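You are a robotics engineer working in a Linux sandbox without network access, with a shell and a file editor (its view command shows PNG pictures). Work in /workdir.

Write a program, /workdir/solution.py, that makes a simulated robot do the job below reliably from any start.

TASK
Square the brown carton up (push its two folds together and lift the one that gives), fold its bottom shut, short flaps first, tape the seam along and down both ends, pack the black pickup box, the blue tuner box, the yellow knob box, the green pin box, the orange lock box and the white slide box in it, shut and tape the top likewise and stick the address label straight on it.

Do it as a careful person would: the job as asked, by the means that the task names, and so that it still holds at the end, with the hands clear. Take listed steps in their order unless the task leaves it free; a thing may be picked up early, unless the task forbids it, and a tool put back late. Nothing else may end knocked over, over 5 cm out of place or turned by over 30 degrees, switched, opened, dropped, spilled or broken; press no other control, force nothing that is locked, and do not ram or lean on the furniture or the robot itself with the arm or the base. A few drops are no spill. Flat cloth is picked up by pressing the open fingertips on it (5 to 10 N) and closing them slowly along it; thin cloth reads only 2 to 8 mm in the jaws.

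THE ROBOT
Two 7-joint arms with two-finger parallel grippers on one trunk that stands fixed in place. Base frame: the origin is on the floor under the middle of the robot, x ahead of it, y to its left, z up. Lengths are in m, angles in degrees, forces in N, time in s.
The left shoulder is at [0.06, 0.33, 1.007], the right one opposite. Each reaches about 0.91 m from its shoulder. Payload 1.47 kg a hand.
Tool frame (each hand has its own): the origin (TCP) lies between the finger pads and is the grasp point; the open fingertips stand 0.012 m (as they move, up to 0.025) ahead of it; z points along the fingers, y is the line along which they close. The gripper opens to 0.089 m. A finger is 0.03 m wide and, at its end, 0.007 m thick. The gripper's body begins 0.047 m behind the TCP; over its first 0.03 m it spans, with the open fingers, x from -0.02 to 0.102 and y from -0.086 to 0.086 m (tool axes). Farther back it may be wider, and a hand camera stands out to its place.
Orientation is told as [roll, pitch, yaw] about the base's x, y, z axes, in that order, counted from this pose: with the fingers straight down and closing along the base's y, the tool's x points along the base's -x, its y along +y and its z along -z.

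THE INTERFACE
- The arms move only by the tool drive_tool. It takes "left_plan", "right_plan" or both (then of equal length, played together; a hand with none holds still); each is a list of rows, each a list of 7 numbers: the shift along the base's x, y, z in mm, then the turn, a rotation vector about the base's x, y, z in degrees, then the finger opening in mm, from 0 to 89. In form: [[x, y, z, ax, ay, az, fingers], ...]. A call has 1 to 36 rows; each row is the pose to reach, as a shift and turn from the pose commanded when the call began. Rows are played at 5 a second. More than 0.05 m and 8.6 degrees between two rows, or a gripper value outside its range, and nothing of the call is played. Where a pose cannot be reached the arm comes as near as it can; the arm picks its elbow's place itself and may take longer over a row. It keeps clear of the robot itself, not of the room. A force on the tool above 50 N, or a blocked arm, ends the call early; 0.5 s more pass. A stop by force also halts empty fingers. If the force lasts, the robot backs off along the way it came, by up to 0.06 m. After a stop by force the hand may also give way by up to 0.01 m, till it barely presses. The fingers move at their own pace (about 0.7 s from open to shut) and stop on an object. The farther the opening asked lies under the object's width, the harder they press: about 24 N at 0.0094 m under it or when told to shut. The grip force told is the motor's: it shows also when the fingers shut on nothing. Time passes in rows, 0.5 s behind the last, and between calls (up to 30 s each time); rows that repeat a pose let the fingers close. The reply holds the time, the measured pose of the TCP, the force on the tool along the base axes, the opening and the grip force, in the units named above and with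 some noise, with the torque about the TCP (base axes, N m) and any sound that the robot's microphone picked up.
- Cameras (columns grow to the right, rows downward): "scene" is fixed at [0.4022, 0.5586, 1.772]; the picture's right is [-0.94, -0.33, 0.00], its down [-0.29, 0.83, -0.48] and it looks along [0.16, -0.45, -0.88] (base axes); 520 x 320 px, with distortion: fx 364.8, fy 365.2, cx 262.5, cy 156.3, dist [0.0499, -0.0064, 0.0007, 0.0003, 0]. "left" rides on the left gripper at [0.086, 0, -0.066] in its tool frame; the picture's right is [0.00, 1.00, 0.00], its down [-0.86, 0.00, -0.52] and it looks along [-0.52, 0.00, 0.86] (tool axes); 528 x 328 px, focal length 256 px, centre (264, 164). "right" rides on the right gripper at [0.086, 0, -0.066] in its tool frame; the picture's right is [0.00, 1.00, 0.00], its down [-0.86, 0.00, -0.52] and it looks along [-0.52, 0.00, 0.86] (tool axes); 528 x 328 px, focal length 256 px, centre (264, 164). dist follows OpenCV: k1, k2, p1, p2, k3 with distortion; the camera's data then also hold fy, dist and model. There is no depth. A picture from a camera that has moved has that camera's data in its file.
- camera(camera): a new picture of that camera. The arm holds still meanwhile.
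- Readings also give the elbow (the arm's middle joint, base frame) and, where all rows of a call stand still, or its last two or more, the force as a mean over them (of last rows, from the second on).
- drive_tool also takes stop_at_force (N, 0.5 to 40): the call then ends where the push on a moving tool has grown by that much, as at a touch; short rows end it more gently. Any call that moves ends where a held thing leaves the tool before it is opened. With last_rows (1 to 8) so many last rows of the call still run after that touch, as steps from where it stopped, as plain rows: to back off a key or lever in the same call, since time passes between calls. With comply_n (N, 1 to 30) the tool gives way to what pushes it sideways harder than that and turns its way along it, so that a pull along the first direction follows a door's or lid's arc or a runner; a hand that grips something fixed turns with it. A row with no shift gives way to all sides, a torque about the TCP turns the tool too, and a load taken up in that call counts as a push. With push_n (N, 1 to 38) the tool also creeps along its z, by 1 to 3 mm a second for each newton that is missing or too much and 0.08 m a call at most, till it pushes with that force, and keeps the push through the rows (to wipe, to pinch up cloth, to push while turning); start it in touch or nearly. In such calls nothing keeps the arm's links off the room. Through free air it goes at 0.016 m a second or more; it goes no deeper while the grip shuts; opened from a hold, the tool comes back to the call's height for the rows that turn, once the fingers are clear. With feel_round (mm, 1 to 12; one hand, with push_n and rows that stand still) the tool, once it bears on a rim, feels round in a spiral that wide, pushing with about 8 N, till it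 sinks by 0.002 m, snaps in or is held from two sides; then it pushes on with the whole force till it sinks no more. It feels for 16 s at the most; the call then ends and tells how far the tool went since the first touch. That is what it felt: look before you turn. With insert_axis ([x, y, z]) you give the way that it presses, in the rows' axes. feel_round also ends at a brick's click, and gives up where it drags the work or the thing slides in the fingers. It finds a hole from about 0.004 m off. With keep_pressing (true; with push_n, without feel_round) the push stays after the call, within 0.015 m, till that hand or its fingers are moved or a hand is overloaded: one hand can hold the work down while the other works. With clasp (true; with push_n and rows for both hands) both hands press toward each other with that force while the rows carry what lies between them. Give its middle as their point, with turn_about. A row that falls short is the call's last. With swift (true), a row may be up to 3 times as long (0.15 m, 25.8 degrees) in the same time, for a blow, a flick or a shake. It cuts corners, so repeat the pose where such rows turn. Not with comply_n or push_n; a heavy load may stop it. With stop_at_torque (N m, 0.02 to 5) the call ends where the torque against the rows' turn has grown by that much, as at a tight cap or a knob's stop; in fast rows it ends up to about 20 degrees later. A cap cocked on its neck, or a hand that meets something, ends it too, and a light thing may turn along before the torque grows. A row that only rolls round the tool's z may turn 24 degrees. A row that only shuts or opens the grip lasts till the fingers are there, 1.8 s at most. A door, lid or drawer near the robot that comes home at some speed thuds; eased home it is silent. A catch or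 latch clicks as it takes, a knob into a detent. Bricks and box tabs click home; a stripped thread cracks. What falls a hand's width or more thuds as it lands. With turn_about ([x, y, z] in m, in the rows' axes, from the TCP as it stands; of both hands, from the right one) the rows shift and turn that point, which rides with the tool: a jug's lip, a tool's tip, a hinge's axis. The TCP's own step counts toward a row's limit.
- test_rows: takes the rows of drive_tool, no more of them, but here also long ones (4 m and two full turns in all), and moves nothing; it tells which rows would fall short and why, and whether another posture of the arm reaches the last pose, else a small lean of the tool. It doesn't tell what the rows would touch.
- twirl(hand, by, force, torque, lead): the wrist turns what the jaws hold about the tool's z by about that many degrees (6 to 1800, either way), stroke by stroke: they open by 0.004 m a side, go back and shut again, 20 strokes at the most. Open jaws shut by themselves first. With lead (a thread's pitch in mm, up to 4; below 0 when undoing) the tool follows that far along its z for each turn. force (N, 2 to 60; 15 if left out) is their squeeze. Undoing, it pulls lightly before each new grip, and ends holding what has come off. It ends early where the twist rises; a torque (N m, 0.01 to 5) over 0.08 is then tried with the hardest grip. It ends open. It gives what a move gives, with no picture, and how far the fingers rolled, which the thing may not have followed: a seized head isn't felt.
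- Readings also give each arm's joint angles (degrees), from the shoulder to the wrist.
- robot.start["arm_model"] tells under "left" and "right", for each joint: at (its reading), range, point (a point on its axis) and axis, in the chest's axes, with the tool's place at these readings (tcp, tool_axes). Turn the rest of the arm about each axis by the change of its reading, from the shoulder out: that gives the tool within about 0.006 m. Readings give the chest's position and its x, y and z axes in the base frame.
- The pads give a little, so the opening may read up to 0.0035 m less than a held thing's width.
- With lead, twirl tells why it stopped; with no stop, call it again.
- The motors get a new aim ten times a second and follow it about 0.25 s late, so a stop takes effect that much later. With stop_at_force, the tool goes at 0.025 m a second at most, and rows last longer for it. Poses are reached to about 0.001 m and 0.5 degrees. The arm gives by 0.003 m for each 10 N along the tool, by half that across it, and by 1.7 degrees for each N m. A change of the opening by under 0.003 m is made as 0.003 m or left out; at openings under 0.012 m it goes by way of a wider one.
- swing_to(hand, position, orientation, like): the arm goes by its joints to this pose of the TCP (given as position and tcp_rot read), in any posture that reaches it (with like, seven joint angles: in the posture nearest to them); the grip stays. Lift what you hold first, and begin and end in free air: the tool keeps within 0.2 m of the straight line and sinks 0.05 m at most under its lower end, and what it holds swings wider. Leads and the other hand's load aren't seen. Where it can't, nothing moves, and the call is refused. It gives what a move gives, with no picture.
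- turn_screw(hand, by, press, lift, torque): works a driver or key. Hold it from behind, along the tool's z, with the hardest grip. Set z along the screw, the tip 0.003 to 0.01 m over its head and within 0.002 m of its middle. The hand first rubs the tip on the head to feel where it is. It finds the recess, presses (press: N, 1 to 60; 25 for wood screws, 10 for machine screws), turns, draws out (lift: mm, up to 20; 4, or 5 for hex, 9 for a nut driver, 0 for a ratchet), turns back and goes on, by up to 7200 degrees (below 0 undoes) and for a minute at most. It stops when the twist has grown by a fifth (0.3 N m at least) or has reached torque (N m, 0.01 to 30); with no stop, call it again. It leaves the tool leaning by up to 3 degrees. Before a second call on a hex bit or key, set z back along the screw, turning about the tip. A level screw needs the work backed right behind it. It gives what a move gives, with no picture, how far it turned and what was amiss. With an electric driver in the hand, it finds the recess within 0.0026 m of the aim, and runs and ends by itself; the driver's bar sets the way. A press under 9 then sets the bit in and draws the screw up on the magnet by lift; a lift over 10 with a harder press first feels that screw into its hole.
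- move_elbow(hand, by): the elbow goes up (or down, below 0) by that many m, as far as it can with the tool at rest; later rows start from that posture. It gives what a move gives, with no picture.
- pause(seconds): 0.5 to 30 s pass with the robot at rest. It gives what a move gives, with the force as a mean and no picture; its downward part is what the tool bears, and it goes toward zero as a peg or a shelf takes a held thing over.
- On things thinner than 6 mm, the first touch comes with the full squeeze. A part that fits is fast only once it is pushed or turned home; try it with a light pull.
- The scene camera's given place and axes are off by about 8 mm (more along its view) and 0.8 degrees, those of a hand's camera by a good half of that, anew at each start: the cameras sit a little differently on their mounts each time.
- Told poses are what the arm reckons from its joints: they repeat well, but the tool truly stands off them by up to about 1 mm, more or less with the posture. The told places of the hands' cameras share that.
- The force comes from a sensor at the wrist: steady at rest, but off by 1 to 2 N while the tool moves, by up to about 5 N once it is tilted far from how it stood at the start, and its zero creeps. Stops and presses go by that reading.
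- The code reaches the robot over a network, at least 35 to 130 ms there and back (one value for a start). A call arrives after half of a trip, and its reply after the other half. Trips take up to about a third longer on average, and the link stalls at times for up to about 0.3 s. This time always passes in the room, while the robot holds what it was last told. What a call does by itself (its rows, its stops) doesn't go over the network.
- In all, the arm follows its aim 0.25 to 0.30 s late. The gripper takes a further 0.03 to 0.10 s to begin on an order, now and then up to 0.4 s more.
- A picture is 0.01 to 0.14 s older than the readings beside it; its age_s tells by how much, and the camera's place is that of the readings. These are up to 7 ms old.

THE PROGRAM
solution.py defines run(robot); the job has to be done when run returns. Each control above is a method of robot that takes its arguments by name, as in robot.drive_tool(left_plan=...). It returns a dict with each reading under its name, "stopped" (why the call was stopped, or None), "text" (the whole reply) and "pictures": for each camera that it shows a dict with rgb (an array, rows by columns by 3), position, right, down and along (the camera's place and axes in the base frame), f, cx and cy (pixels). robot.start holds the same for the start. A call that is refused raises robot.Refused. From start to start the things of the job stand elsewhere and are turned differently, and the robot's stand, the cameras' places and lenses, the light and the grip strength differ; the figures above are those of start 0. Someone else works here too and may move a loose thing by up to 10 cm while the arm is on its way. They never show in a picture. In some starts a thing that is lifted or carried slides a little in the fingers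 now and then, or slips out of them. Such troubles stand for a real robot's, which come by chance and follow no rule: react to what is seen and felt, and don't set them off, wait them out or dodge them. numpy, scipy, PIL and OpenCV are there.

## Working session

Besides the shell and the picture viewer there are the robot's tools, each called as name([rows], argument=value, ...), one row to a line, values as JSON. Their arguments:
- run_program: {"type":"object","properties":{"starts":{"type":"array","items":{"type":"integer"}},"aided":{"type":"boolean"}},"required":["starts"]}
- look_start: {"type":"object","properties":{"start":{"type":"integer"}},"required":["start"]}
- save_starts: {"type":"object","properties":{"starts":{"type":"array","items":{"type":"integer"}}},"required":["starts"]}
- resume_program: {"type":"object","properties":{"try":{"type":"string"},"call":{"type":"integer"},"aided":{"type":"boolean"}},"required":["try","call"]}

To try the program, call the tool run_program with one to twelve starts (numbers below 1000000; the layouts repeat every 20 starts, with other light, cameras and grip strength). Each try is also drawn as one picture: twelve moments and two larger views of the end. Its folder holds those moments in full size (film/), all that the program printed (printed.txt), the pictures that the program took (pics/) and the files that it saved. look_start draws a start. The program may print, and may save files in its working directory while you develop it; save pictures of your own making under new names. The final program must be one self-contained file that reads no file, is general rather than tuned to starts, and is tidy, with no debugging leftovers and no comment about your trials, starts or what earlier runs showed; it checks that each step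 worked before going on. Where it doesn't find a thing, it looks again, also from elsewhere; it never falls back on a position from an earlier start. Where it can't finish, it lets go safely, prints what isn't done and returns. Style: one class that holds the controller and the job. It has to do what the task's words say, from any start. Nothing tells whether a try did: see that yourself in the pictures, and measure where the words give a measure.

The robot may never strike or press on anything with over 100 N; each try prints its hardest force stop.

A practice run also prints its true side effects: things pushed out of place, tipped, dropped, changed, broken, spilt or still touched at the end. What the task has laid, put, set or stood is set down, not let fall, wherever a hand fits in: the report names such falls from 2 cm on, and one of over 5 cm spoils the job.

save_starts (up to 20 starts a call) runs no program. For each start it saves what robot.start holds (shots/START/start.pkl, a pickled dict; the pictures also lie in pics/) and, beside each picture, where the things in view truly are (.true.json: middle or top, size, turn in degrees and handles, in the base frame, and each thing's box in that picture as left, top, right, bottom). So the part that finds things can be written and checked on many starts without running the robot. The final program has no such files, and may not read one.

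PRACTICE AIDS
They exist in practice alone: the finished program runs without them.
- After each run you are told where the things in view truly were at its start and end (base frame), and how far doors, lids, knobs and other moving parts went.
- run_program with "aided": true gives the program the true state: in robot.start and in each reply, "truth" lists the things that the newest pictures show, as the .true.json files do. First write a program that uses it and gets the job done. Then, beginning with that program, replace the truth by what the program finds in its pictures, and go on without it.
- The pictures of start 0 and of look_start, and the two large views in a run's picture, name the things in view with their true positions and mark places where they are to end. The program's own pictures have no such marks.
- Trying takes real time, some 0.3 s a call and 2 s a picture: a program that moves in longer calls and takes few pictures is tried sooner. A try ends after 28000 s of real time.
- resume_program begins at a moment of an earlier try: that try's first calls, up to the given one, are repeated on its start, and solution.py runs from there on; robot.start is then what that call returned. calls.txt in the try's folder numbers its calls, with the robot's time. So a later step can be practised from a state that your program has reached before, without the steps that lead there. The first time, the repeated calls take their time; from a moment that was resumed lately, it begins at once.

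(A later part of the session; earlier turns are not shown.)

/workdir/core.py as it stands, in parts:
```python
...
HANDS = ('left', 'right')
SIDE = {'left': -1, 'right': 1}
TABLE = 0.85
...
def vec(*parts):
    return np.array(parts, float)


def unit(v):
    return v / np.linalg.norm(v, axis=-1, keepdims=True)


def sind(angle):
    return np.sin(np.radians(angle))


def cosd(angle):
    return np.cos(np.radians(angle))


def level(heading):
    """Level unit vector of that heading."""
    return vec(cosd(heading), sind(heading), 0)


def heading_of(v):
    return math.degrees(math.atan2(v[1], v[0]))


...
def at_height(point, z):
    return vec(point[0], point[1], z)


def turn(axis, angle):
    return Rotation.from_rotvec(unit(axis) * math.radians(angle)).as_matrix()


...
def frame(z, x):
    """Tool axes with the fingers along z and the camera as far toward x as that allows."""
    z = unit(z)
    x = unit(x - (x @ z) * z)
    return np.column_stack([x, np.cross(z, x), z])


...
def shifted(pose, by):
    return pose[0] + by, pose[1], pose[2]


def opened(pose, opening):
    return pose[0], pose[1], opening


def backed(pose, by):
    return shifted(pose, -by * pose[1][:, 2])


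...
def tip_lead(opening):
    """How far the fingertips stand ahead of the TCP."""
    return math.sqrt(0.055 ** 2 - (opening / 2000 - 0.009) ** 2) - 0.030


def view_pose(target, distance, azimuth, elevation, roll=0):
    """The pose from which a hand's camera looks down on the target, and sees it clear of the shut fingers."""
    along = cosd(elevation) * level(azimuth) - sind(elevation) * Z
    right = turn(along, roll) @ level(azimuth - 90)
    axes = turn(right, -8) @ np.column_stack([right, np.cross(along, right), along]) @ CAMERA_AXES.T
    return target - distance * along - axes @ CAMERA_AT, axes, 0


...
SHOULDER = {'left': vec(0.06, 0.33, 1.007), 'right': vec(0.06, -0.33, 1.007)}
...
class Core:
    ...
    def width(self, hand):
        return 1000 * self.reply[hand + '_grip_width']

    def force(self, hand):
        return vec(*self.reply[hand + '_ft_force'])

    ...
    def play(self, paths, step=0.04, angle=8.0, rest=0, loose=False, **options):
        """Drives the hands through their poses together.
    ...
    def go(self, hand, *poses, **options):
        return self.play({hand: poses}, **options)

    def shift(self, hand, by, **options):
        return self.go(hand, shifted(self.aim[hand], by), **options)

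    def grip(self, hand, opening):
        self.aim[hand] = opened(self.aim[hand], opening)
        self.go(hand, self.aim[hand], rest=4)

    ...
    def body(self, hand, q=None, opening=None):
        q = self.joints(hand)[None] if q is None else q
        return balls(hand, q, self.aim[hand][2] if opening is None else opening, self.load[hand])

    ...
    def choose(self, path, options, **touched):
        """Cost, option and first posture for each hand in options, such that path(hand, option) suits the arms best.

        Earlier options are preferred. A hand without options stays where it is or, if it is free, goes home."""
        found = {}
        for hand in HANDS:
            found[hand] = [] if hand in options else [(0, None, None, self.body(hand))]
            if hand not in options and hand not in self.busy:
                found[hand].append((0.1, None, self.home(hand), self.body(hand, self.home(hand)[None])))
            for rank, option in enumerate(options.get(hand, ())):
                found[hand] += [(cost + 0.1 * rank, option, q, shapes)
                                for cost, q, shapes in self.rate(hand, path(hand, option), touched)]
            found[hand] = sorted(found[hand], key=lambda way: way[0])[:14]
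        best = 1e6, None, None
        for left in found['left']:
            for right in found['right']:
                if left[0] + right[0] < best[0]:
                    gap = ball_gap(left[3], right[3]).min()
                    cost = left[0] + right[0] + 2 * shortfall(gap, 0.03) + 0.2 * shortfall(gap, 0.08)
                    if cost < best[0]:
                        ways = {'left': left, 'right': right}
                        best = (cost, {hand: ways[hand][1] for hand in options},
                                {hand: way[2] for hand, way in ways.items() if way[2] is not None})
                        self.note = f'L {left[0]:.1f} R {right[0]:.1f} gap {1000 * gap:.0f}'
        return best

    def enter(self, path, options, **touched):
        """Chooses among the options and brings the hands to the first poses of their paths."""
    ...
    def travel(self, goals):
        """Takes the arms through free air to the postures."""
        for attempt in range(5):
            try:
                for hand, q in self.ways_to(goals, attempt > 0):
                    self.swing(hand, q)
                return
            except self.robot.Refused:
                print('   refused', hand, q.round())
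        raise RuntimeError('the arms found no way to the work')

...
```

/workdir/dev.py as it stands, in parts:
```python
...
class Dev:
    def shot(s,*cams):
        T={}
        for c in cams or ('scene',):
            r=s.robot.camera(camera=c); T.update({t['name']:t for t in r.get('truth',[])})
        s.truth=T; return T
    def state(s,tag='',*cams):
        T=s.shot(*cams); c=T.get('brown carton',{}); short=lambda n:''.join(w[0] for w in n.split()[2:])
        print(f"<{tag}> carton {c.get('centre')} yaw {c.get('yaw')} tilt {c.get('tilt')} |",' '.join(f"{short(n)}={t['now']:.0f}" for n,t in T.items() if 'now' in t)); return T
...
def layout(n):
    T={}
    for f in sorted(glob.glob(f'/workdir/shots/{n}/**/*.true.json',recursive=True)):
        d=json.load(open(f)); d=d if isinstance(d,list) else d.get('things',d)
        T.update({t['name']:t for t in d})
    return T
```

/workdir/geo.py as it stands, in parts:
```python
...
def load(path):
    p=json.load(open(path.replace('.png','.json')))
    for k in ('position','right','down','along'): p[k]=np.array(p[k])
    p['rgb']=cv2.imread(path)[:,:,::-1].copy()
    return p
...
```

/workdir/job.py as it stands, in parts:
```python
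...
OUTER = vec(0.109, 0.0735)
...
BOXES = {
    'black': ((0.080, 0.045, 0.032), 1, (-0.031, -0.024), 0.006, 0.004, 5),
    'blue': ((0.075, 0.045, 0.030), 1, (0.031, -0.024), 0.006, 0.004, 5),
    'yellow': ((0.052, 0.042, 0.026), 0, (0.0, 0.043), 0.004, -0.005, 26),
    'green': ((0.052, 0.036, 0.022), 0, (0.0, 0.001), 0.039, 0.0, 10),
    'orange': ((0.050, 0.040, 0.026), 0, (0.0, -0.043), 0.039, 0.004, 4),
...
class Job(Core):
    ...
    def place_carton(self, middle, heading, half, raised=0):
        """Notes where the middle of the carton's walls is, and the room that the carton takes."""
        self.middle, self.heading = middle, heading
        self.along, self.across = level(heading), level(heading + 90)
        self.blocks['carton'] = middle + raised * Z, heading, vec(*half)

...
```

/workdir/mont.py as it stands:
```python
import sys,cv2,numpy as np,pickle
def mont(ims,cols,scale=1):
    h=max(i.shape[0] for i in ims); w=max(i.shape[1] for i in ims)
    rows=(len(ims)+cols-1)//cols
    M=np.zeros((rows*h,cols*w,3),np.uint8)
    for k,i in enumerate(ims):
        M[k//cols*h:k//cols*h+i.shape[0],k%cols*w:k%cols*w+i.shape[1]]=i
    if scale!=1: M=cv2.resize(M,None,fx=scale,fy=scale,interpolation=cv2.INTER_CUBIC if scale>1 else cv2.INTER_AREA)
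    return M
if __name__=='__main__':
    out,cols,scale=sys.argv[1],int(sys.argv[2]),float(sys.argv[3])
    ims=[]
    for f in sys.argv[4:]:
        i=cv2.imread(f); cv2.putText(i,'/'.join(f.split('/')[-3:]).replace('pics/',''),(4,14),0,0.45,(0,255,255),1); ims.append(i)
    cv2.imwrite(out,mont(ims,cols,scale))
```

run_program(starts=[19], aided=true)

```text
start 19: the program ran to its end; ended at 82 s after 53 calls; force stops 0; side effects: none; picture: runs/057_start19/film.png
truly, at the start (base frame, m): brown carton middle [0.432, -0.105, 0.852], turned -68.0 degrees; black pickup box middle [0.367, 0.112, 0.866], turned -23.0 degrees; brown carton inside top [0.395, -0.12, 0.923], turned -68.0 degrees; blue tuner box middle [0.398, 0.319, 0.865], turned 33.0 degrees; yellow knob box middle [0.52, 0.08, 0.863], turned 166.0 degrees; green pin box middle [0.374, 0.201, 0.861], turned -113.0 degrees; orange lock box middle [0.527, 0.291, 0.863], turned -166.0 degrees; white slide box middle [0.542, 0.162, 0.865], turned -52.0 degrees; address label middle [0.62, -0.011, 0.932], turned -90.0 degrees; brown carton left bottom flap middle [0.347, -0.102, 0.858], turned to 0.0 degrees (shut 90.0, open 0.0); brown carton front bottom flap middle [0.356, -0.136, 0.852], turned to 0.0 degrees (shut 90.0, open 0.0); brown carton left wall middle [0.419, -0.073, 0.858], turned to 2.0 degrees (shut 90.0, open 0.0); brown carton back bottom flap middle [0.409, -0.265, 0.861], turned to 0.0 degrees (shut 90.0, open 0.0); brown carton back wall middle [0.484, -0.235, 0.861], turned to 178.0 degrees (shut 90.0, open 0.0); brown carton left top flap middle [0.49, -0.043, 0.858], turned to 0.0 degrees (shut 90.0, open 0.0); brown carton front top flap middle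 [0.507, -0.075, 0.852], turned to 0.0 degrees (shut 90.0, open 0.0)
truly, at the end (base frame, m): brown carton middle [0.432, -0.105, 0.852], turned -68.0 degrees; black pickup box middle [0.367, 0.112, 0.866], turned -23.0 degrees; brown carton inside top [0.395, -0.12, 0.923], turned -68.0 degrees; blue tuner box middle [0.398, 0.319, 0.865], turned 33.0 degrees; yellow knob box middle [0.52, 0.08, 0.863], turned 166.0 degrees; white slide box middle [0.542, 0.162, 0.865], turned -52.0 degrees; address label middle [0.618, -0.011, 0.931], turned -90.0 degrees; label feeder middle [0.671, -0.011, 0.893], turned -90.0 degrees; brown carton left top flap middle [0.49, -0.043, 0.858], turned to 0.0 degrees (shut 90.0, open 0.0); brown carton front top flap middle [0.507, -0.075, 0.852], turned to 0.0 degrees (shut 90.0, open 0.0); brown carton left wall middle [0.419, -0.073, 0.858], turned to 2.0 degrees (shut 90.0, open 0.0); carton leaflet middle [0.781, 0.228, 0.963], turned -90.0 degrees; brown carton back top flap middle [0.56, -0.204, 0.861], turned to 0.0 degrees (shut 90.0, open 0.0); brown carton left bottom flap middle [0.347, -0.102, 0.858], turned to 0.0 degrees (shut 90.0, open 0.0); brown carton back wall middle [0.484, -0.235, 0.861], turned to 178.0 degrees (shut 90.0, open 0.0); brown carton front bottom flap middle [0.356, -0.136, 0.852], turned to 0.0 degrees (shut 90.0, open 0.0)
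truly, parts that move: brown carton left bottom flap turns from 90 (shut) to 0 (open) degrees: 0 at the start, 0 to 0 on the way, 0 at the end; brown carton front bottom flap turns from 90 (shut) to 0 (open) degrees: 0 at the start, 0 to 0 on the way, 0 at the end; brown carton left wall turns from 90 (shut) to 0 (open) degrees: 2 at the start, 2 to 2 on the way, 2 at the end; brown carton back bottom flap turns from 90 (shut) to 0 (open) degrees: 0 at the start, 0 to 0 on the way, 0 at the end; brown carton back wall turns from 90 (shut) to 0 (open) degrees: 178 at the start, 178 to 178 on the way, 178 at the end; brown carton left top flap turns from 90 (shut) to 0 (open) degrees: 0 at the start, 0 to 0 on the way, 0 at the end; brown carton front top flap turns from 90 (shut) to 0 (open) degrees: 0 at the start, 0 to 0 on the way, 0 at the end; brown carton back top flap turns from 90 (shut) to 0 (open) degrees: 0 at the start, 0 to 0 on the way, 0 at the end
   run: [1, 0] cost 9.2 L 0.8 R 8.4 gap 65
       r: strain 2.3@2.0/4 q=[-14, 51, 62, 131, -159, 102, 43] short 3 table 8@2.0 | l: strain 0.1@0.0/1 q=[-40, 43, 40, 107, 68, 76, -138] short 0 table 27@0.0
   posture asked [ -18.    4.   24.  118.   49.   88. -131.] got [  -6.    4.   12.  117.   49.   89. -132.]
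shut [0.62, -0.011, 0.933] 0 [0.931, 0.936] fd [0.673, -0.011, 0.893] F [-2.6 -2.   0. ] []
back [0.619, -0.012, 0.933] 0 [0.931, 0.936] fd [0.672, -0.011, 0.893] F [8.1 3.4 0.1] []
side [0.619, -0.011, 0.933] 0 [0.931, 0.935] fd [0.672, -0.011, 0.893] F [ -8.7 -11.5   1.9] []
side2 [0.618, -0.012, 0.933] 0 [0.931, 0.936] fd [0.671, -0.012, 0.893] F [-0.6  5.8  0.3] []
up [0.62, -0.011, 0.935] 1 [0.933, 0.938] fd [0.672, -0.011, 0.895] F [-2.5 -2.4 -7.8] []
down [0.618, -0.011, 0.933] 0 [0.931, 0.936] fd [0.671, -0.011, 0.893] F [-6.  -4.5  0.1] []
push [0.619, -0.011, 0.934] 0 [0.931, 0.936] fd [0.671, -0.011, 0.894] F [-10.9  -5.2  -2.9] []
bent down [0.618, -0.011, 0.931] 0 [0.929, 0.932] fd [0.671, -0.011, 0.893] F [-5.5 -3.  -5.1] []
bent up [0.621, -0.011, 0.938] 0 [0.931, 0.945] fd [0.671, -0.011, 0.893] F [ 0.9  2.2 -7.2] []
open [0.618, -0.011, 0.932] 0 [0.931, 0.933] fd [0.671, -0.011, 0.893] F [0.3 0.5 0.2] []
away [0.618, -0.011, 0.931] 0 [0.931, 0.932] fd [0.671, -0.011, 0.893] F [-0.1  0.7  0.5] []
```

```bash
cd /workdir
cat > solution.py <<'EOF'
import sys; sys.path.insert(0,'/workdir')
from job import *
from dev import Dev,layout
class J(Dev,Job): quiet=True
def run(robot):
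    s=J(robot); T=layout(14); L=vec(*T['address label']['centre'])
    for b in BOXES:
        t=[T[k] for k in T if k.startswith(b+' ')][0]; s.blocks[b]=(vec(*t['centre']),t['yaw'],vec(*t['size'])/2)
    s.blocks['feeder']=(at_height(L+vec(.053,0,0),.891),0,vec(.06,.06,.04)); s.blocks['gun']=(vec(.508,-.581,.879),-4,vec(.155,.06,.029))
    s.place_carton(vec(.451,-.307,.93),-53,(*OUTER,.085))
    s.play({h:[opened(s.aim[h],0)] for h in HANDS},rest=4)
    H='left'
    def look(tag):
        T=s.shot('left'); t=T.get('address label',{}); print(tag,t.get('centre'),t.get('tilt'),t.get('foot_top_z'),'fd',T.get('label feeder',{}).get('centre'),'F',(s.force(H)-F0).round(1),[l for l in s.reply['text'].split('\n') if not l.startswith(('left','right','chest','clock'))])
    def pinch(o,opening=0,tilt=20,depth=.012):
        side,slant=o; R=turn(Y,tilt)@frame(level(-slant),side*Y)
        return L-.01*X+.0005*Z-turn(Y,tilt)@X*(.02-depth)-R[:,2]*tip_lead(0),R,opening
    def path(h,o): return [backed(pinch(o,24),.05),pinch(o,24),shifted(pinch(o),vec(-.03,0,.03))]
    o=s.enter(path,{H:[(sd,sl) for sl in (0,15,30) for sd in (1,-1)]},feeder=0)[H]; print(o)
    s.go(H,pinch(o,24),step=.01,rest=2); F0=s.force(H)
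    s.grip(H,0); look('shut')
    for k in range(5):
        s.shift(H,.003*unit(vec(-1,0,1)),rest=1); look(f'pull {k}')
        if np.linalg.norm(s.force(H)-F0)>10: break
EOF
```

```text
(no output)
```

resume_program(try="runs/042_start14", call=209, aided=true)

```text
start 14: the program ran to its end; ended at 354 s after 17 calls; force stops 0; side effects: sh label is still touched; picture: runs/058_start14/film.png
truly, at the start (base frame, m): brown carton middle [0.464, -0.237, 0.852], turned -79.0 degrees; black pickup box middle [0.36, -0.028, 0.866], turned -79.0 degrees; brown carton inside top [0.425, -0.244, 0.923], turned -79.0 degrees; blue tuner box middle [0.362, 0.112, 0.865], turned -70.0 degrees; yellow knob box middle [0.375, 0.217, 0.863], turned 93.0 degrees; green pin box middle [0.451, 0.009, 0.861], turned 152.0 degrees; orange lock box middle [0.543, 0.042, 0.863], turned -96.0 degrees; white slide box middle [0.478, 0.148, 0.865], turned 162.0 degrees; address label middle [0.62, -0.111, 0.932], turned -90.0 degrees; brown carton left bottom flap middle [0.381, -0.217, 0.858], turned to 0.0 degrees (shut 90.0, open 0.0); brown carton front bottom flap middle [0.384, -0.252, 0.852], turned to 0.0 degrees (shut 90.0, open 0.0); brown carton left wall middle [0.457, -0.203, 0.858], turned to 2.0 degrees (shut 90.0, open 0.0); brown carton back bottom flap middle [0.41, -0.39, 0.861], turned to 0.0 degrees (shut 90.0, open 0.0); brown carton left top flap middle [0.533, -0.188, 0.858], turned to 0.0 degrees (shut 90.0, open 0.0); brown carton back wall middle [0.49, -0.375, 0.861], turned to 178.0 degrees (shut 90.0, open 0.0); brown carton right bottom flap middle [0.42, -0.423, 0.854], turned to -0.0 degrees (shut 90.0, open 0.0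)
truly, at the end (base frame, m): brown carton middle [0.392, -0.348, 0.966], turned -53.0 degrees; black pickup box middle [0.36, -0.028, 0.866], turned -79.0 degrees; brown carton inside top [0.449, -0.304, 1.006], turned -53.0 degrees; green pin box middle [0.451, 0.009, 0.861], turned 152.0 degrees; address label middle [0.621, -0.111, 0.935], turned -90.0 degrees; label feeder middle [0.673, -0.111, 0.893], turned -90.0 degrees; brown carton back wall middle [0.51, -0.266, 0.966], turned to 92.7 degrees (shut 90.0, open 0.0); red tape gun middle [0.508, -0.581, 0.879], turned -4.0 degrees; brown carton back bottom flap middle [0.482, -0.288, 1.012], turned to 90.0 degrees (shut 90.0, open 0.0); brown carton right wall middle [0.515, -0.392, 0.966], turned to 87.3 degrees (shut 90.0, open 0.0); brown carton left bottom flap middle [0.407, -0.251, 1.007], turned to 91.5 degrees (shut 90.0, open 0.0); brown carton right bottom flap middle [0.495, -0.363, 1.008], turned to 89.9 degrees (shut 90.0, open 0.0); brown carton right top flap middle [0.515, -0.392, 0.889], turned to -0.0 degrees (shut 90.0, open 0.0); brown carton front bottom flap middle [0.42, -0.326, 1.012], turned to 90.2 degrees (shut 90.0, open 0.0); brown carton front top flap middle [0.392, -0.347, 0.885], turned to 1.2 degrees (shut 90.0, open 0.0); carton leaflet middle [0.781, 0.128, 0.963], turned -90.0 degrees
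truly, parts that move: brown carton left bottom flap turns from 90 (shut) to 0 (open) degrees: 0 at the start, 0 to 91.5 on the way, 91.5 at the end; brown carton front bottom flap turns from 90 (shut) to 0 (open) degrees: 0 at the start, 0 to 90.2 on the way, 90.2 at the end; brown carton left wall turns from 90 (shut) to 0 (open) degrees: 2 at the start, 2 to 87.3 on the way, 87.3 at the end; brown carton back bottom flap turns from 90 (shut) to 0 (open) degrees: 0 at the start, 0 to 90 on the way, 90 at the end; brown carton left top flap turns from 90 (shut) to 0 (open) degrees: 0 at the start, 0 to 0 on the way, 0 at the end; brown carton back wall turns from 90 (shut) to 0 (open) degrees: 178 at the start, 92.7 to 178 on the way, 92.7 at the end; brown carton right bottom flap turns from 90 (shut) to 0 (open) degrees: -0 at the start, -0 to 89.9 on the way, 89.9 at the end; brown carton right wall turns from 90 (shut) to 0 (open) degrees: 87.3 at the start, 87.3 to 87.3 on the way, 87.3 at the end
(1, 15)
shut [0.621, -0.111, 0.935] 0 [0.931, 0.939] fd [0.673, -0.111, 0.893] F [-0.6  1.5  0.6] []
pull 0 [0.621, -0.111, 0.935] 0 [0.931, 0.939] fd [0.673, -0.111, 0.893] F [ 3.2 -2.2 -2.7] []
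pull 1 [0.621, -0.111, 0.935] 0 [0.931, 0.939] fd [0.673, -0.111, 0.893] F [ 7.9 -4.3 -6. ] []
```

```bash
cd /workdir
cat > solution.py <<'EOF'
import sys; sys.path.insert(0,'/workdir')
from job import *
from dev import Dev,layout
class J(Dev,Job): quiet=True
def run(robot):
    s=J(robot); T={t['name']:t for t in robot.start['truth']}; L=vec(*T['address label']['centre'])
    for b in BOXES:
        t=[T[k] for k in T if k.startswith(b+' ')][0]; s.blocks[b]=(vec(*t['centre']),t['yaw'],vec(*t['size'])/2)
    s.blocks['feeder']=(at_height(L+vec(.053,0,0),.891),0,vec(.06,.06,.04)); s.blocks['gun']=(at_height(L+vec(-.12,-.46,0),.879),3,vec(.17,.08,.029))
    s.play({h:[opened(s.aim[h],0)] for h in HANDS},rest=4)
    H='left'
    def look(tag):
        T=s.shot('right'); t=T.get('address label',{}); print(tag,t.get('centre'),t.get('tilt'),t.get('foot_top_z'),'fd',T.get('label feeder',{}).get('centre'),'F',(s.force(H)-F0).round(1),s.width(H),[l for l in s.reply['text'].split('\n') if not l.startswith(('left','right','chest','clock'))])
    def pinch(side,opening=0,tilt=10,depth=.019):
        z=cosd(tilt)*X-sind(tilt)*Z
        return L-.01*X+.0005*Z-z*(.02-depth+tip_lead(0)),frame(z,side*Y),opening
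    def path(h,o):
        if h==H: return [backed(pinch(o,24),.05),pinch(o,24),pinch(o,0,50),pinch(o,0,100)]
        return [view_pose(L-.01*X,.26,90,25,o)]
    o=s.enter(path,{H:[1,-1],'right':[90,-90,0,180]},feeder=0)[H]
    s.go(H,pinch(o,24),step=.01,rest=2); F0=s.force(H)
    for depth in (.019,.023):
        s.go(H,pinch(o,16,10,depth),rest=1); s.grip(H,0); look(f'shut {depth}'); p=s.aim[H]
        s.go(H,shifted(p,vec(-.004,0,.003)),rest=2); look('pull'); s.go(H,p); s.grip(H,16)
    s.go(H,pinch(o,16,10,.016),rest=1); s.grip(H,0)
    for t in (50,70,90,100):
        s.go(H,pinch(o,0,t,.016),angle=4,rest=1); s.go(H,pinch(o,0,t,.012),rest=3); look(f'tilt {t}'); s.go(H,pinch(o,0,t,.016))
EOF
```

```text
(no output)
```

run_program(starts=[19], aided=true)

```text
start 19: the program crashed; ended at 34 s after 26 calls; force stops 0; side effects: none; picture: runs/059_start19/film.png
truly, at the start (base frame, m): brown carton middle [0.432, -0.105, 0.852], turned -68.0 degrees; black pickup box middle [0.367, 0.112, 0.866], turned -23.0 degrees; brown carton inside top [0.395, -0.12, 0.923], turned -68.0 degrees; blue tuner box middle [0.398, 0.319, 0.865], turned 33.0 degrees; yellow knob box middle [0.52, 0.08, 0.863], turned 166.0 degrees; green pin box middle [0.374, 0.201, 0.861], turned -113.0 degrees; orange lock box middle [0.527, 0.291, 0.863], turned -166.0 degrees; white slide box middle [0.542, 0.162, 0.865], turned -52.0 degrees; address label middle [0.62, -0.011, 0.932], turned -90.0 degrees; brown carton left bottom flap middle [0.347, -0.102, 0.858], turned to 0.0 degrees (shut 90.0, open 0.0); brown carton front bottom flap middle [0.356, -0.136, 0.852], turned to 0.0 degrees (shut 90.0, open 0.0); brown carton left wall middle [0.419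, -0.073, 0.858], turned to 2.0 degrees (shut 90.0, open 0.0); brown carton back bottom flap middle [0.409, -0.265, 0.861], turned to 0.0 degrees (shut 90.0, open 0.0); brown carton back wall middle [0.484, -0.235, 0.861], turned to 178.0 degrees (shut 90.0, open 0.0); brown carton left top flap middle [0.49, -0.043, 0.858], turned to 0.0 degrees (shut 90.0, open 0.0); brown carton front top flap middle [0.507, -0.075, 0.852], turned to 0.0 degrees (shut 90.0, open 0.0)
truly, at the end (base frame, m): brown carton middle [0.432, -0.105, 0.852], turned -68.0 degrees; black pickup box middle [0.367, 0.112, 0.866], turned -23.0 degrees; brown carton inside top [0.395, -0.12, 0.923], turned -68.0 degrees; blue tuner box middle [0.398, 0.319, 0.865], turned 33.0 degrees; yellow knob box middle [0.52, 0.08, 0.863], turned 166.0 degrees; green pin box middle [0.374, 0.201, 0.861], turned -113.0 degrees; orange lock box middle [0.527, 0.291, 0.863], turned -166.0 degrees; white slide box middle [0.542, 0.162, 0.865], turned -52.0 degrees; address label middle [0.62, -0.011, 0.932], turned -90.0 degrees; label feeder middle [0.673, -0.011, 0.893], turned -90.0 degrees; brown carton left bottom flap middle [0.347, -0.102, 0.858], turned to 0.0 degrees (shut 90.0, open 0.0); brown carton front bottom flap middle [0.356, -0.136, 0.852], turned to 0.0 degrees (shut 90.0, open 0.0); brown carton left wall middle [0.419, -0.073, 0.858], turned to 2.0 degrees (shut 90.0, open 0.0); brown carton left top flap middle [0.49, -0.043, 0.858], turned to 0.0 degrees (shut 90.0, open 0.0); brown carton front top flap middle [0.507, -0.075, 0.852], turned to 0.0 degrees (shut 90.0, open 0.0); brown carton back bottom flap middle [0.409, -0.265, 0.861], turned to 0.0 degrees (shut 90.0, open 0.0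)
truly, parts that move: brown carton left bottom flap turns from 90 (shut) to 0 (open) degrees: 0 at the start, 0 to 0 on the way, 0 at the end; brown carton front bottom flap turns from 90 (shut) to 0 (open) degrees: 0 at the start, 0 to 0 on the way, 0 at the end; brown carton left wall turns from 90 (shut) to 0 (open) degrees: 2 at the start, 2 to 2 on the way, 2 at the end; brown carton back bottom flap turns from 90 (shut) to 0 (open) degrees: 0 at the start, 0 to 0 on the way, 0 at the end; brown carton back wall turns from 90 (shut) to 0 (open) degrees: 178 at the start, 178 to 178 on the way, 178 at the end; brown carton left top flap turns from 90 (shut) to 0 (open) degrees: 0 at the start, 0 to 0 on the way, 0 at the end; brown carton front top flap turns from 90 (shut) to 0 (open) degrees: 0 at the start, 0 to 0 on the way, 0 at the end
   run: [-1, 0] cost 26.4 L 24.5 R 1.8 gap 74
       l: strain 2.6@3.0/4 q=[37, 55, -22, 37, 22, 100, -66] short 12 black 17@1.0 | r: strain 0.1@0.0/1 q=[-42, 43, 40, 101, 62, 78, -132] short 0 gun 7@0.0
   refused left [123.  81. -82. 137.   9. -14. -12.]
   refused left [123.  81. -82. 137.   9. -14. -12.]
   refused left [123.  81. -82. 137.   9. -14. -12.]
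   refused left [123.  81. -82. 137.   9. -14. -12.]
   refused left [123.  81. -82. 137.   9. -14. -12.]
Traceback (most recent call last):
  File "solution.py", line 20, in run
    o=s.enter(path,{H:[1,-1],'right':[90,-90,0,180]},feeder=0)[H]
      ~~~~~~~^^^^^^^^^^^^^^^^^^^^^^^^^^^^^^^^^^^^^^^^^^^^^^^^^
  File "/workdir/core.py", line 398, in enter
    self.travel(starts)
    ~~~~~~~~~~~^^^^^^^^
  File "/workdir/core.py", line 468, in travel
    raise RuntimeError('the arms found no way to the work')
RuntimeError: the arms found no way to the work
```

```bash
cd /workdir && python3 - <<'EOF'
s=open('core.py').read()
s=s.replace("""            except self.robot.Refused:
                print('   refused', hand, q.round())""","""            except self.robot.Refused as refusal:
                print('   refused', hand, q.round(), refusal)""")
open('core.py','w').write(s)
s=open('solution.py').read()
s=s.replace("if h==H: return [backed(pinch(o,24),.05),pinch(o,24),pinch(o,0,50),pinch(o,0,100)]","if h==H: return [backed(pinch(o,24,t0),.05),pinch(o,24,t0)]+([pinch(o,0,60),pinch(o,0,95)] if t0>20 else [])")
s=s.replace("    o=s.enter(path,{H:[1,-1],'right'","    t0=10; o=s.enter(path,{H:[1,-1],'right'")
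s=s.replace("    s.go(H,pinch(o,16,10,.016),rest=1); s.grip(H,0)\n","    s.go(H,backed(s.aim[H],.06)); t0=30; s.busy.add('right'); o=s.enter(path,{H:[1,-1]},feeder=0)[H]\n    s.go(H,pinch(o,30,30,.016),step=.01,rest=1); F0=s.force(H); s.grip(H,0)\n")
s=s.replace("(50,70,90,100)","(50,70,85,95)")
open('solution.py','w').write(s)
EOF
```

```text
(no output)
```

run_program(starts=[19], aided=true)

```text
start 19: the program ran to its end; ended at 66 s after 52 calls; force stops 0; side effects: sh label is still touched; picture: runs/060_start19/film.png
truly, at the start (base frame, m): brown carton middle [0.432, -0.105, 0.852], turned -68.0 degrees; black pickup box middle [0.367, 0.112, 0.866], turned -23.0 degrees; brown carton inside top [0.395, -0.12, 0.923], turned -68.0 degrees; blue tuner box middle [0.398, 0.319, 0.865], turned 33.0 degrees; yellow knob box middle [0.52, 0.08, 0.863], turned 166.0 degrees; green pin box middle [0.374, 0.201, 0.861], turned -113.0 degrees; orange lock box middle [0.527, 0.291, 0.863], turned -166.0 degrees; white slide box middle [0.542, 0.162, 0.865], turned -52.0 degrees; address label middle [0.62, -0.011, 0.932], turned -90.0 degrees; brown carton left bottom flap middle [0.347, -0.102, 0.858], turned to 0.0 degrees (shut 90.0, open 0.0); brown carton front bottom flap middle [0.356, -0.136, 0.852], turned to 0.0 degrees (shut 90.0, open 0.0); brown carton left wall middle [0.419, -0.073, 0.858], turned to 2.0 degrees (shut 90.0, open 0.0); brown carton back bottom flap middle [0.409, -0.265, 0.861], turned to 0.0 degrees (shut 90.0, open 0.0); brown carton back wall middle [0.484, -0.235, 0.861], turned to 178.0 degrees (shut 90.0, open 0.0); brown carton left top flap middle [0.49, -0.043, 0.858], turned to 0.0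 degrees (shut 90.0, open 0.0); brown carton front top flap middle [0.507, -0.075, 0.852], turned to 0.0 degrees (shut 90.0, open 0.0)
truly, at the end (base frame, m): brown carton middle [0.432, -0.105, 0.852], turned -68.0 degrees; black pickup box middle [0.367, 0.112, 0.866], turned -23.0 degrees; brown carton inside top [0.395, -0.12, 0.923], turned -68.0 degrees; blue tuner box middle [0.398, 0.319, 0.865], turned 33.0 degrees; yellow knob box middle [0.52, 0.08, 0.863], turned 166.0 degrees; green pin box middle [0.374, 0.201, 0.861], turned -113.0 degrees; orange lock box middle [0.527, 0.291, 0.863], turned -166.0 degrees; white slide box middle [0.542, 0.162, 0.865], turned -52.0 degrees; address label middle [0.619, -0.009, 0.942], turned -91.0 degrees; label feeder middle [0.671, -0.01, 0.893], turned -91.0 degrees; brown carton back top flap middle [0.56, -0.204, 0.861], turned to 0.0 degrees (shut 90.0, open 0.0); brown carton left top flap middle [0.49, -0.043, 0.858], turned to 0.0 degrees (shut 90.0, open 0.0); brown carton front top flap middle [0.507, -0.075, 0.852], turned to 0.0 degrees (shut 90.0, open 0.0); brown carton back wall middle [0.484, -0.235, 0.861], turned to 178.0 degrees (shut 90.0, open 0.0); brown carton left wall middle [0.419, -0.073, 0.858], turned to 2.0 degrees (shut 90.0, open 0.0); brown carton back bottom flap middle [0.409, -0.265, 0.861], turned to 0.0 degrees (shut 90.0, open 0.0)
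truly, parts that move: brown carton left bottom flap turns from 90 (shut) to 0 (open) degrees: 0 at the start, 0 to 0 on the way, 0 at the end; brown carton front bottom flap turns from 90 (shut) to 0 (open) degrees: 0 at the start, 0 to 0 on the way, 0 at the end; brown carton left wall turns from 90 (shut) to 0 (open) degrees: 2 at the start, 2 to 2 on the way, 2 at the end; brown carton back bottom flap turns from 90 (shut) to 0 (open) degrees: 0 at the start, 0 to 0 on the way, 0 at the end; brown carton back wall turns from 90 (shut) to 0 (open) degrees: 178 at the start, 178 to 178 on the way, 178 at the end; brown carton left top flap turns from 90 (shut) to 0 (open) degrees: 0 at the start, 0 to 0 on the way, 0 at the end; brown carton front top flap turns from 90 (shut) to 0 (open) degrees: 0 at the start, 0 to 0 on the way, 0 at the end; brown carton back top flap turns from 90 (shut) to 0 (open) degrees: 0 at the start, 0 to 0 on the way, 0 at the end
shut 0.019 [0.62, -0.011, 0.933] 0 [0.931, 0.936] fd [0.673, -0.011, 0.893] F [-1.6  1.4 -0.1] 0.4 []
pull [0.619, -0.011, 0.934] 0 [0.931, 0.936] fd [0.672, -0.011, 0.893] F [ 8.8 -2.9 -6.3] 0.4 []
shut 0.023 [0.619, -0.011, 0.934] 0 [0.931, 0.936] fd [0.672, -0.011, 0.893] F [-0.5  0.  -2.1] 0.8 []
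pull [0.618, -0.009, 0.934] 0 [0.931, 0.936] fd [0.671, -0.01, 0.893] F [ 7.4 -1.6 -7.9] 0.8 []
   posture asked [  0.  -2.  50. 131. -83.  49. -63.] got [ 15.  -1.  34. 131. -83.  50. -63.]
tilt 50 [0.619, -0.009, 0.939] 0 [0.931, 0.947] fd [0.671, -0.01, 0.893] F [ 5.  -2.8 -8.5] 0.4 []
tilt 70 [0.619, -0.009, 0.941] 0 [0.931, 0.951] fd [0.671, -0.01, 0.893] F [-2.8  1.1 -6. ] 0.4 []
tilt 85 [0.619, -0.009, 0.942] 0 [0.931, 0.952] fd [0.671, -0.01, 0.893] F [-4.7  1.2 -3.8] 0.4 []
tilt 95 [0.619, -0.009, 0.942] 0 [0.931, 0.952] fd [0.671, -0.01, 0.893] F [-4.   0.6 -3.3] 0.4 []
```

```bash
cd /workdir && python3 - <<'EOF'
import cv2,numpy as np,glob
from mont import mont
ims=[]
for f in sorted(glob.glob('runs/060_start19/pics/*right.png'))[1:]:
    i=cv2.imread(f)[40:220,190:340]
    i=(255*(i/255.)**0.7).astype(np.uint8)
    ims.append(cv2.resize(i,None,fx=2.5,fy=2.5,interpolation=cv2.INTER_CUBIC))
cv2.imwrite('v/a.png',mont(ims,4))
EOF
```

```text
(no output)
```

View /workdir/v/a.png

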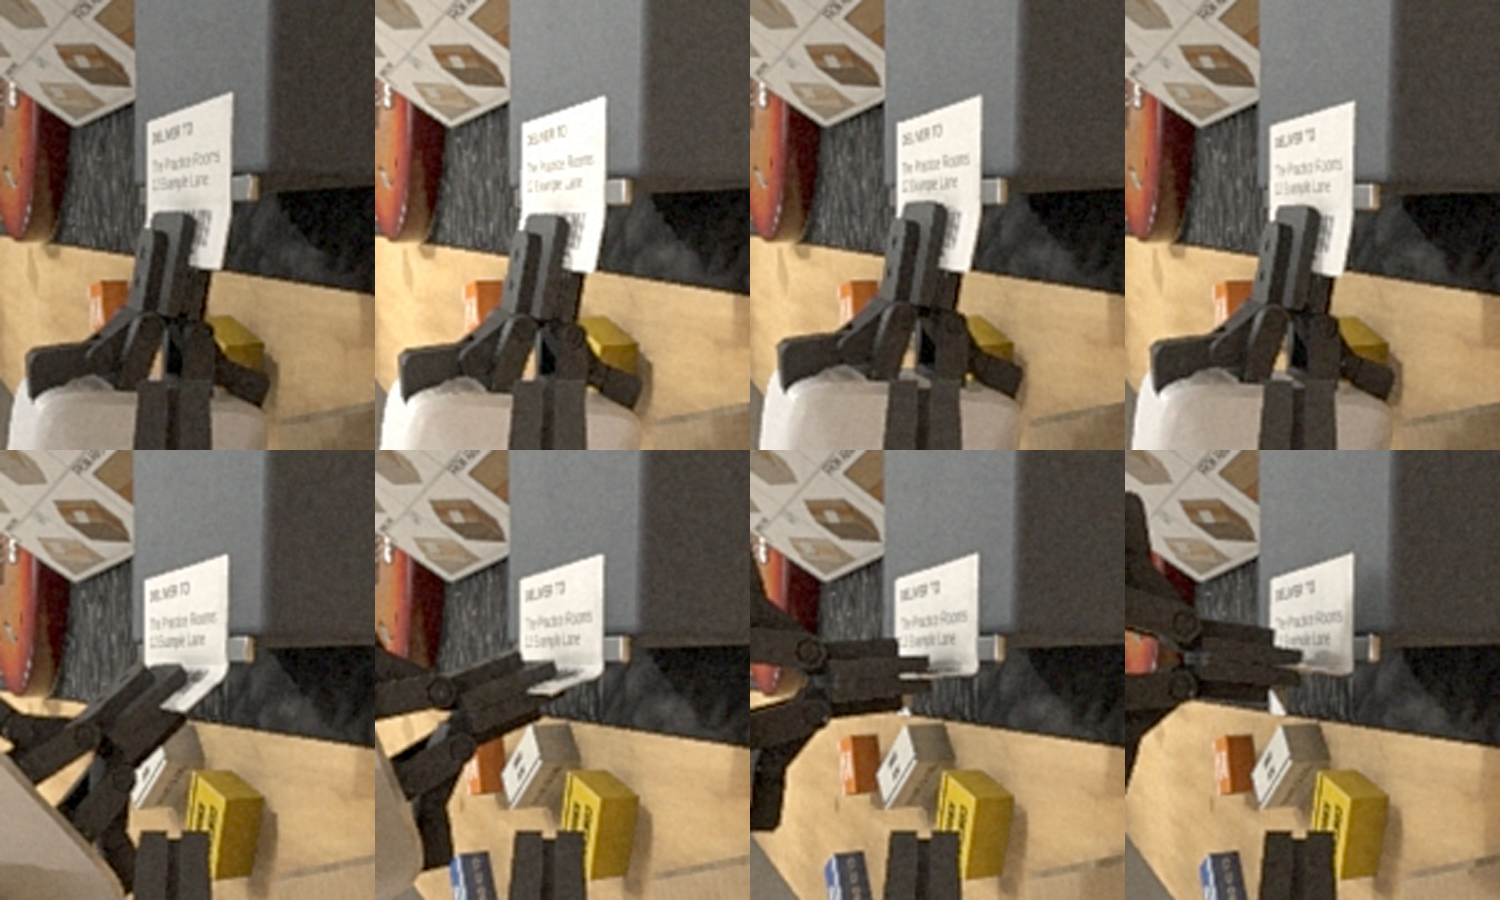

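```bash
cd /workdir
cat > solution.py <<'EOF'
import sys; sys.path.insert(0,'/workdir')
from job import *
from dev import Dev,layout
class J(Dev,Job): quiet=True
def run(robot):
    s=J(robot); T={t['name']:t for t in robot.start['truth']}; L=vec(*T['address label']['centre'])
    for b in BOXES:
        t=[T[k] for k in T if k.startswith(b+' ')][0]; s.blocks[b]=(vec(*t['centre']),t['yaw'],vec(*t['size'])/2)
    s.blocks['feeder']=(at_height(L+vec(.053,0,0),.891),0,vec(.06,.06,.04)); s.blocks['gun']=(at_height(L+vec(-.12,-.46,0),.879),3,vec(.17,.08,.029))
    s.play({h:[opened(s.aim[h],0)] for h in HANDS},rest=4)
    H='left'
    def look(tag):
        T=s.shot('right'); t=T.get('address label',{}); print(tag,t.get('centre'),t.get('tilt'),t.get('foot_top_z'),'fd',T.get('label feeder',{}).get('centre'),'F',(s.force(H)-F0).round(1),s.width(H),[l for l in s.reply['text'].split('\n') if not l.startswith(('left','right','chest','clock'))])
    def pinch(side,opening=0,tilt=0,depth=.019):
        z=cosd(tilt)*X-sind(tilt)*Z
        return L-.01*X-z*(.02-depth+tip_lead(0)),frame(z,side*Y),opening
    def path(h,o):
        if h==H: return [backed(pinch(o,24),.05),pinch(o,24)]
        return [view_pose(L-.01*X,.26,90,25,o)]
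    o=s.enter(path,{H:[1,-1],'right':[90,-90,0,180]},feeder=0)[H]
    s.go(H,pinch(o,24),step=.01,rest=2); F0=s.force(H)
    for depth in (.021,.023,.0245):
        s.go(H,pinch(o,16,0,depth),rest=1); s.grip(H,0); look(f'shut {depth}'); p=s.aim[H]
        s.go(H,shifted(p,vec(-.003,0,.003)),rest=2); look('pull')
        if np.linalg.norm(s.force(H)-F0)<3.5: s.shift(H,vec(-.03,0,.03),step=.005); look('off'); break
        s.go(H,p); s.grip(H,16)
EOF
```

```text
(no output)
```

run_program(starts=[19], aided=true)

```text
start 19: the program ran to its end; ended at 37 s after 31 calls; force stops 0; side effects: none; picture: runs/061_start19/film.png
truly, at the start (base frame, m): brown carton middle [0.432, -0.105, 0.852], turned -68.0 degrees; black pickup box middle [0.367, 0.112, 0.866], turned -23.0 degrees; brown carton inside top [0.395, -0.12, 0.923], turned -68.0 degrees; blue tuner box middle [0.398, 0.319, 0.865], turned 33.0 degrees; yellow knob box middle [0.52, 0.08, 0.863], turned 166.0 degrees; green pin box middle [0.374, 0.201, 0.861], turned -113.0 degrees; orange lock box middle [0.527, 0.291, 0.863], turned -166.0 degrees; white slide box middle [0.542, 0.162, 0.865], turned -52.0 degrees; address label middle [0.62, -0.011, 0.932], turned -90.0 degrees; brown carton left bottom flap middle [0.347, -0.102, 0.858], turned to 0.0 degrees (shut 90.0, open 0.0); brown carton front bottom flap middle [0.356, -0.136, 0.852], turned to 0.0 degrees (shut 90.0, open 0.0); brown carton left wall middle [0.419, -0.073, 0.858], turned to 2.0 degrees (shut 90.0, open 0.0); brown carton back bottom flap middle [0.409, -0.265, 0.861], turned to 0.0 degrees (shut 90.0, open 0.0); brown carton back wall middle [0.484, -0.235, 0.861], turned to 178.0 degrees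 (shut 90.0, open 0.0); brown carton left top flap middle [0.49, -0.043, 0.858], turned to 0.0 degrees (shut 90.0, open 0.0); brown carton front top flap middle [0.507, -0.075, 0.852], turned to 0.0 degrees (shut 90.0, open 0.0)
truly, at the end (base frame, m): brown carton middle [0.432, -0.105, 0.852], turned -68.0 degrees; black pickup box middle [0.367, 0.112, 0.866], turned -23.0 degrees; blue tuner box middle [0.398, 0.319, 0.865], turned 33.0 degrees; yellow knob box middle [0.52, 0.08, 0.863], turned 166.0 degrees; green pin box middle [0.374, 0.201, 0.861], turned -113.0 degrees; orange lock box middle [0.527, 0.291, 0.863], turned -166.0 degrees; white slide box middle [0.542, 0.162, 0.865], turned -52.0 degrees; address label middle [0.617, -0.009, 0.931], turned -91.0 degrees; label feeder middle [0.67, -0.01, 0.893], turned -91.0 degrees; brown carton left top flap middle [0.49, -0.043, 0.858], turned to 0.0 degrees (shut 90.0, open 0.0); brown carton front top flap middle [0.507, -0.075, 0.852], turned to 0.0 degrees (shut 90.0, open 0.0); brown carton back top flap middle [0.56, -0.204, 0.861], turned to 0.0 degrees (shut 90.0, open 0.0); brown carton back wall middle [0.484, -0.235, 0.861], turned to 178.0 degrees (shut 90.0, open 0.0); brown carton left wall middle [0.419, -0.073, 0.858], turned to 2.0 degrees (shut 90.0, open 0.0); brown carton back bottom flap middle [0.409, -0.265, 0.861], turned to 0.0 degrees (shut 90.0, open 0.0); brown carton front bottom flap middle [0.356, -0.136, 0.852], turned to 0.0 degrees (shut 90.0, open 0.0)
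truly, parts that move: brown carton left bottom flap turns from 90 (shut) to 0 (open) degrees: 0 at the start, 0 to 0 on the way, 0 at the end; brown carton front bottom flap turns from 90 (shut) to 0 (open) degrees: 0 at the start, 0 to 0 on the way, 0 at the end; brown carton left wall turns from 90 (shut) to 0 (open) degrees: 2 at the start, 2 to 2 on the way, 2 at the end; brown carton back bottom flap turns from 90 (shut) to 0 (open) degrees: 0 at the start, 0 to 0 on the way, 0 at the end; brown carton back wall turns from 90 (shut) to 0 (open) degrees: 178 at the start, 178 to 178 on the way, 178 at the end; brown carton left top flap turns from 90 (shut) to 0 (open) degrees: 0 at the start, 0 to 0 on the way, 0 at the end; brown carton front top flap turns from 90 (shut) to 0 (open) degrees: 0 at the start, 0 to 0 on the way, 0 at the end; brown carton back top flap turns from 90 (shut) to 0 (open) degrees: 0 at the start, 0 to 0 on the way, 0 at the end
shut 0.021 [0.62, -0.011, 0.932] 0 [0.931, 0.932] fd [0.673, -0.011, 0.893] F [ 1.  -0.2  0. ] 0.4 []
pull [0.619, -0.011, 0.932] 0 [0.931, 0.932] fd [0.672, -0.011, 0.893] F [ 7.5 -3.  -7. ] 0.4 []
shut 0.023 [0.619, -0.011, 0.932] 0 [0.931, 0.932] fd [0.672, -0.011, 0.893] F [-1.2  0.8 -0.1] 0.4 []
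pull [0.619, -0.01, 0.932] 0 [0.931, 0.932] fd [0.672, -0.011, 0.893] F [ 6.7 -2.  -6.5] 0.4 []
shut 0.0245 [0.619, -0.01, 0.931] 0 [0.931, 0.932] fd [0.672, -0.011, 0.893] F [ 0.8 -0.5 -9.7] 3.6 []
pull [0.618, -0.009, 0.933] 1 [0.933, 0.934] fd [0.671, -0.01, 0.895] F [  5.3  -0.1 -14.5] 3.6 []
```

```bash
cd /workdir
python3 - <<'EOF'
from dev import *
S={}
for n in range(20):
    for k,t in layout(n).items():
        if 'size' in t: S.setdefault(k,set()).add(tuple(t['size']))
for k in S:
    if 'carton' in k or 'gun' in k or 'feeder' in k: print(k,S[k])
print(sorted(S))
import pickle; st=pickle.load(open('shots/0/start.pkl','rb')); print({k:(v if k!='rgb' else v.shape) for k,v in st['pictures']['scene'].items()})
EOF
```

```text
brown carton {(0.21, 0.091, 0.004)}
brown carton inside {(0.198, 0.128)}
['address label', 'black pickup box', 'blue tuner box', 'brown carton', 'brown carton inside', 'green pin box', 'orange lock box', 'white slide box', 'yellow knob box']
{'position': array([0.4022, 0.5586, 1.772 ]), 'right': array([-0.9433, -0.3321,  0.    ]), 'down': array([-0.2909,  0.8264, -0.482 ]), 'along': array([ 0.1601, -0.4547, -0.8761]), 'f': 364.8, 'cx': 262.5, 'cy': 156.3, 'fy': 365.2, 'dist': array([ 0.0499, -0.0064,  0.0007,  0.0003,  0.    ]), 'model': 'radial', 'age_s': 0.061, 'rgb': (320, 520, 3)}
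```

```bash
cd /workdir && cat > eyes.py <<'EOF'
from core import *

# The carton: half sizes between the middles of its walls and outside, and heights from the middle of its walls.
HALF_LENGTH, HALF_WIDTH, CARD = 0.1072, 0.0717, 0.0035
OUTER = vec(0.109, 0.0735)
SHORT_HINGE, LONG_HINGE, FLAP, SHUT = 0.042, 0.046, 0.070, 0.0475
OPEN = LONG_HINGE + FLAP


def carton_panels(lying, taped, state):
    """The carton as slabs (centre, axes, half sizes): four walls, four loose flaps and the four at its other end.

    state holds x, y, heading, the angle between its walls and the loose flaps' angles: left, right, front, back.
    The loose flaps are on top or, if it lies, toward the robot."""
    x, y, heading, shear, *flaps = state
    along, across = level(heading), level(heading + 90)
    back, out = (Z, -across) if lying else (across, Z)
    side = cosd(shear) * along + sind(shear) * back
    middle = vec(x, y, TABLE + (CARD + (HALF_WIDTH - CARD / 2) * sind(shear) if lying else SHUT if taped else OPEN))
    walls, loose, others = [], [], []
    for k, angle in enumerate(flaps):
        sign, short = k % 2 * 2 - 1, k < 2
        length, toward = (side, along) if short else (along, side)
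        normal = sign * np.cross(length, out) * (1 if short else -1)
        reach, half = (HALF_LENGTH, HALF_WIDTH) if short else (HALF_WIDTH, HALF_LENGTH)
        centre, hinge = middle + sign * (reach - CARD / 2) * toward + CARD / 2 * normal, SHORT_HINGE if short else LONG_HINGE
        walls.append((centre, np.column_stack([length, out, normal]), (half - CARD / 2, hinge, CARD / 2)))
        for slabs, end, fold in ((loose, out, angle), (others, -out, 90 * taped)):
            flap = cosd(fold) * end - sind(fold) * normal
            slabs.append((centre + hinge * end + FLAP / 2 * flap, np.column_stack([length, flap, np.cross(length, flap)]),
                          (half - CARD, FLAP / 2, CARD / 2)))
    return [np.array(part) for part in zip(*walls, *loose, *others)]


CORNERS = np.array([(x, y, z) for x in (-1, 1) for y in (-1, 1) for z in (-1, 1)])


def corners(centres, axes, halves):
    return centres[:, None] + (CORNERS * halves[:, None]) @ axes.transpose(0, 2, 1)


def bounding_block(points, heading):
    local = points.reshape(-1, 3) @ turn(Z, heading)
    return turn(Z, heading) @ (local.max(0) + local.min(0)) / 2, heading, np.ptp(local, axis=0) / 2


class Eyes(Core):

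    def pictures(self, *cameras):
        arms = np.vstack([self.body(hand)[0] for hand in HANDS])
        return [dict(self.robot.camera(camera=camera)['pictures'][camera], camera=camera, arms=arms) for camera in cameras]

    def look(self, target, distance=0.36, hands=HANDS, other_way=0):
        """Pictures of the target from the hands' cameras and the scene's."""
        def path(hand, option):
            swing, elevation, roll = option
            return [view_pose(target, distance, heading_of(target - SHOULDER[hand]) + SIDE[hand] * swing, elevation, roll)]

        ways = [(25, 50), (0, 50), (25, 65), (-20, 55), (0, 65), (0, 80)]
        ways = ways[3 * other_way % 6:] + ways[:3 * other_way % 6]
        self.enter(path, {hand: [(*way, roll) for way in ways for roll in (0, 90, -90, 180)] for hand in hands})
        return self.pictures(*hands, 'scene')

    def survey_pictures(self):
        """Pictures of the whole bench from five sides with each hand, which also show how the cameras sit."""
        pictures = []
        for azimuth, elevation, roll in ((0, 80, -60), (35, 62, 60), (0, 60, 0), (-60, 65, 0), (-35, 60, 100)):
            def path(hand, _):
                target = vec(0.56, 0.08 if hand == 'left' else -0.33, TABLE)
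                return [view_pose(target, 0.48, -SIDE[hand] * azimuth, elevation, -SIDE[hand] * roll)]

            self.enter(path, {hand: [0] for hand in HANDS})
            pictures += self.pictures(*HANDS)
        return pictures + self.pictures('scene')
EOF
python3 - <<'EOF'
s=open('/workdir/core.py').read()
s=s.replace("""                found[hand] += [(cost + 0.1 * rank, option, q, shapes)""","""                found[hand] += [(cost + rank / max(10, len(options[hand])), option, q, shapes)""")
open('/workdir/core.py','w').write(s)
from eyes import *
for lying,taped,st in ((1,0,(0,0,-90,2,0,0,0,0)),(0,0,(0,0,-90,90,90,0,90,-45))):
    c,a,h=carton_panels(lying,taped,st); print((c-[0,0,0]).round(4)[:8]); print(a[:4,:,2].round(2))
EOF
df -h /workdir | tail -1
```

```text
[[-0.      0.1055  0.8577]
 [ 0.     -0.1055  0.8542]
 [-0.      0.0699  0.8517]
 [ 0.     -0.0699  0.8601]
 [-0.077   0.1055  0.8577]
 [-0.077  -0.1055  0.8542]
 [-0.081   0.0699  0.8517]
 [-0.081  -0.0699  0.8601]]
[[-0.    0.03  1.  ]
 [ 0.   -0.03 -1.  ]
 [ 0.    0.   -1.  ]
 [-0.   -0.    1.  ]]
[[-0.      0.1072  0.966 ]
 [ 0.     -0.1072  0.966 ]
 [-0.0717  0.      0.966 ]
 [ 0.0717 -0.      0.966 ]
 [-0.      0.0722  1.008 ]
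 [ 0.     -0.1072  1.043 ]
 [-0.0367  0.      1.012 ]
 [ 0.0964 -0.      1.0367]]
[[ 0.  1. -0.]
 [-0. -1.  0.]
 [-1. -0.  0.]
 [ 1.  0. -0.]]
/dev/vda        252G  1.8G   80G   3% /
```

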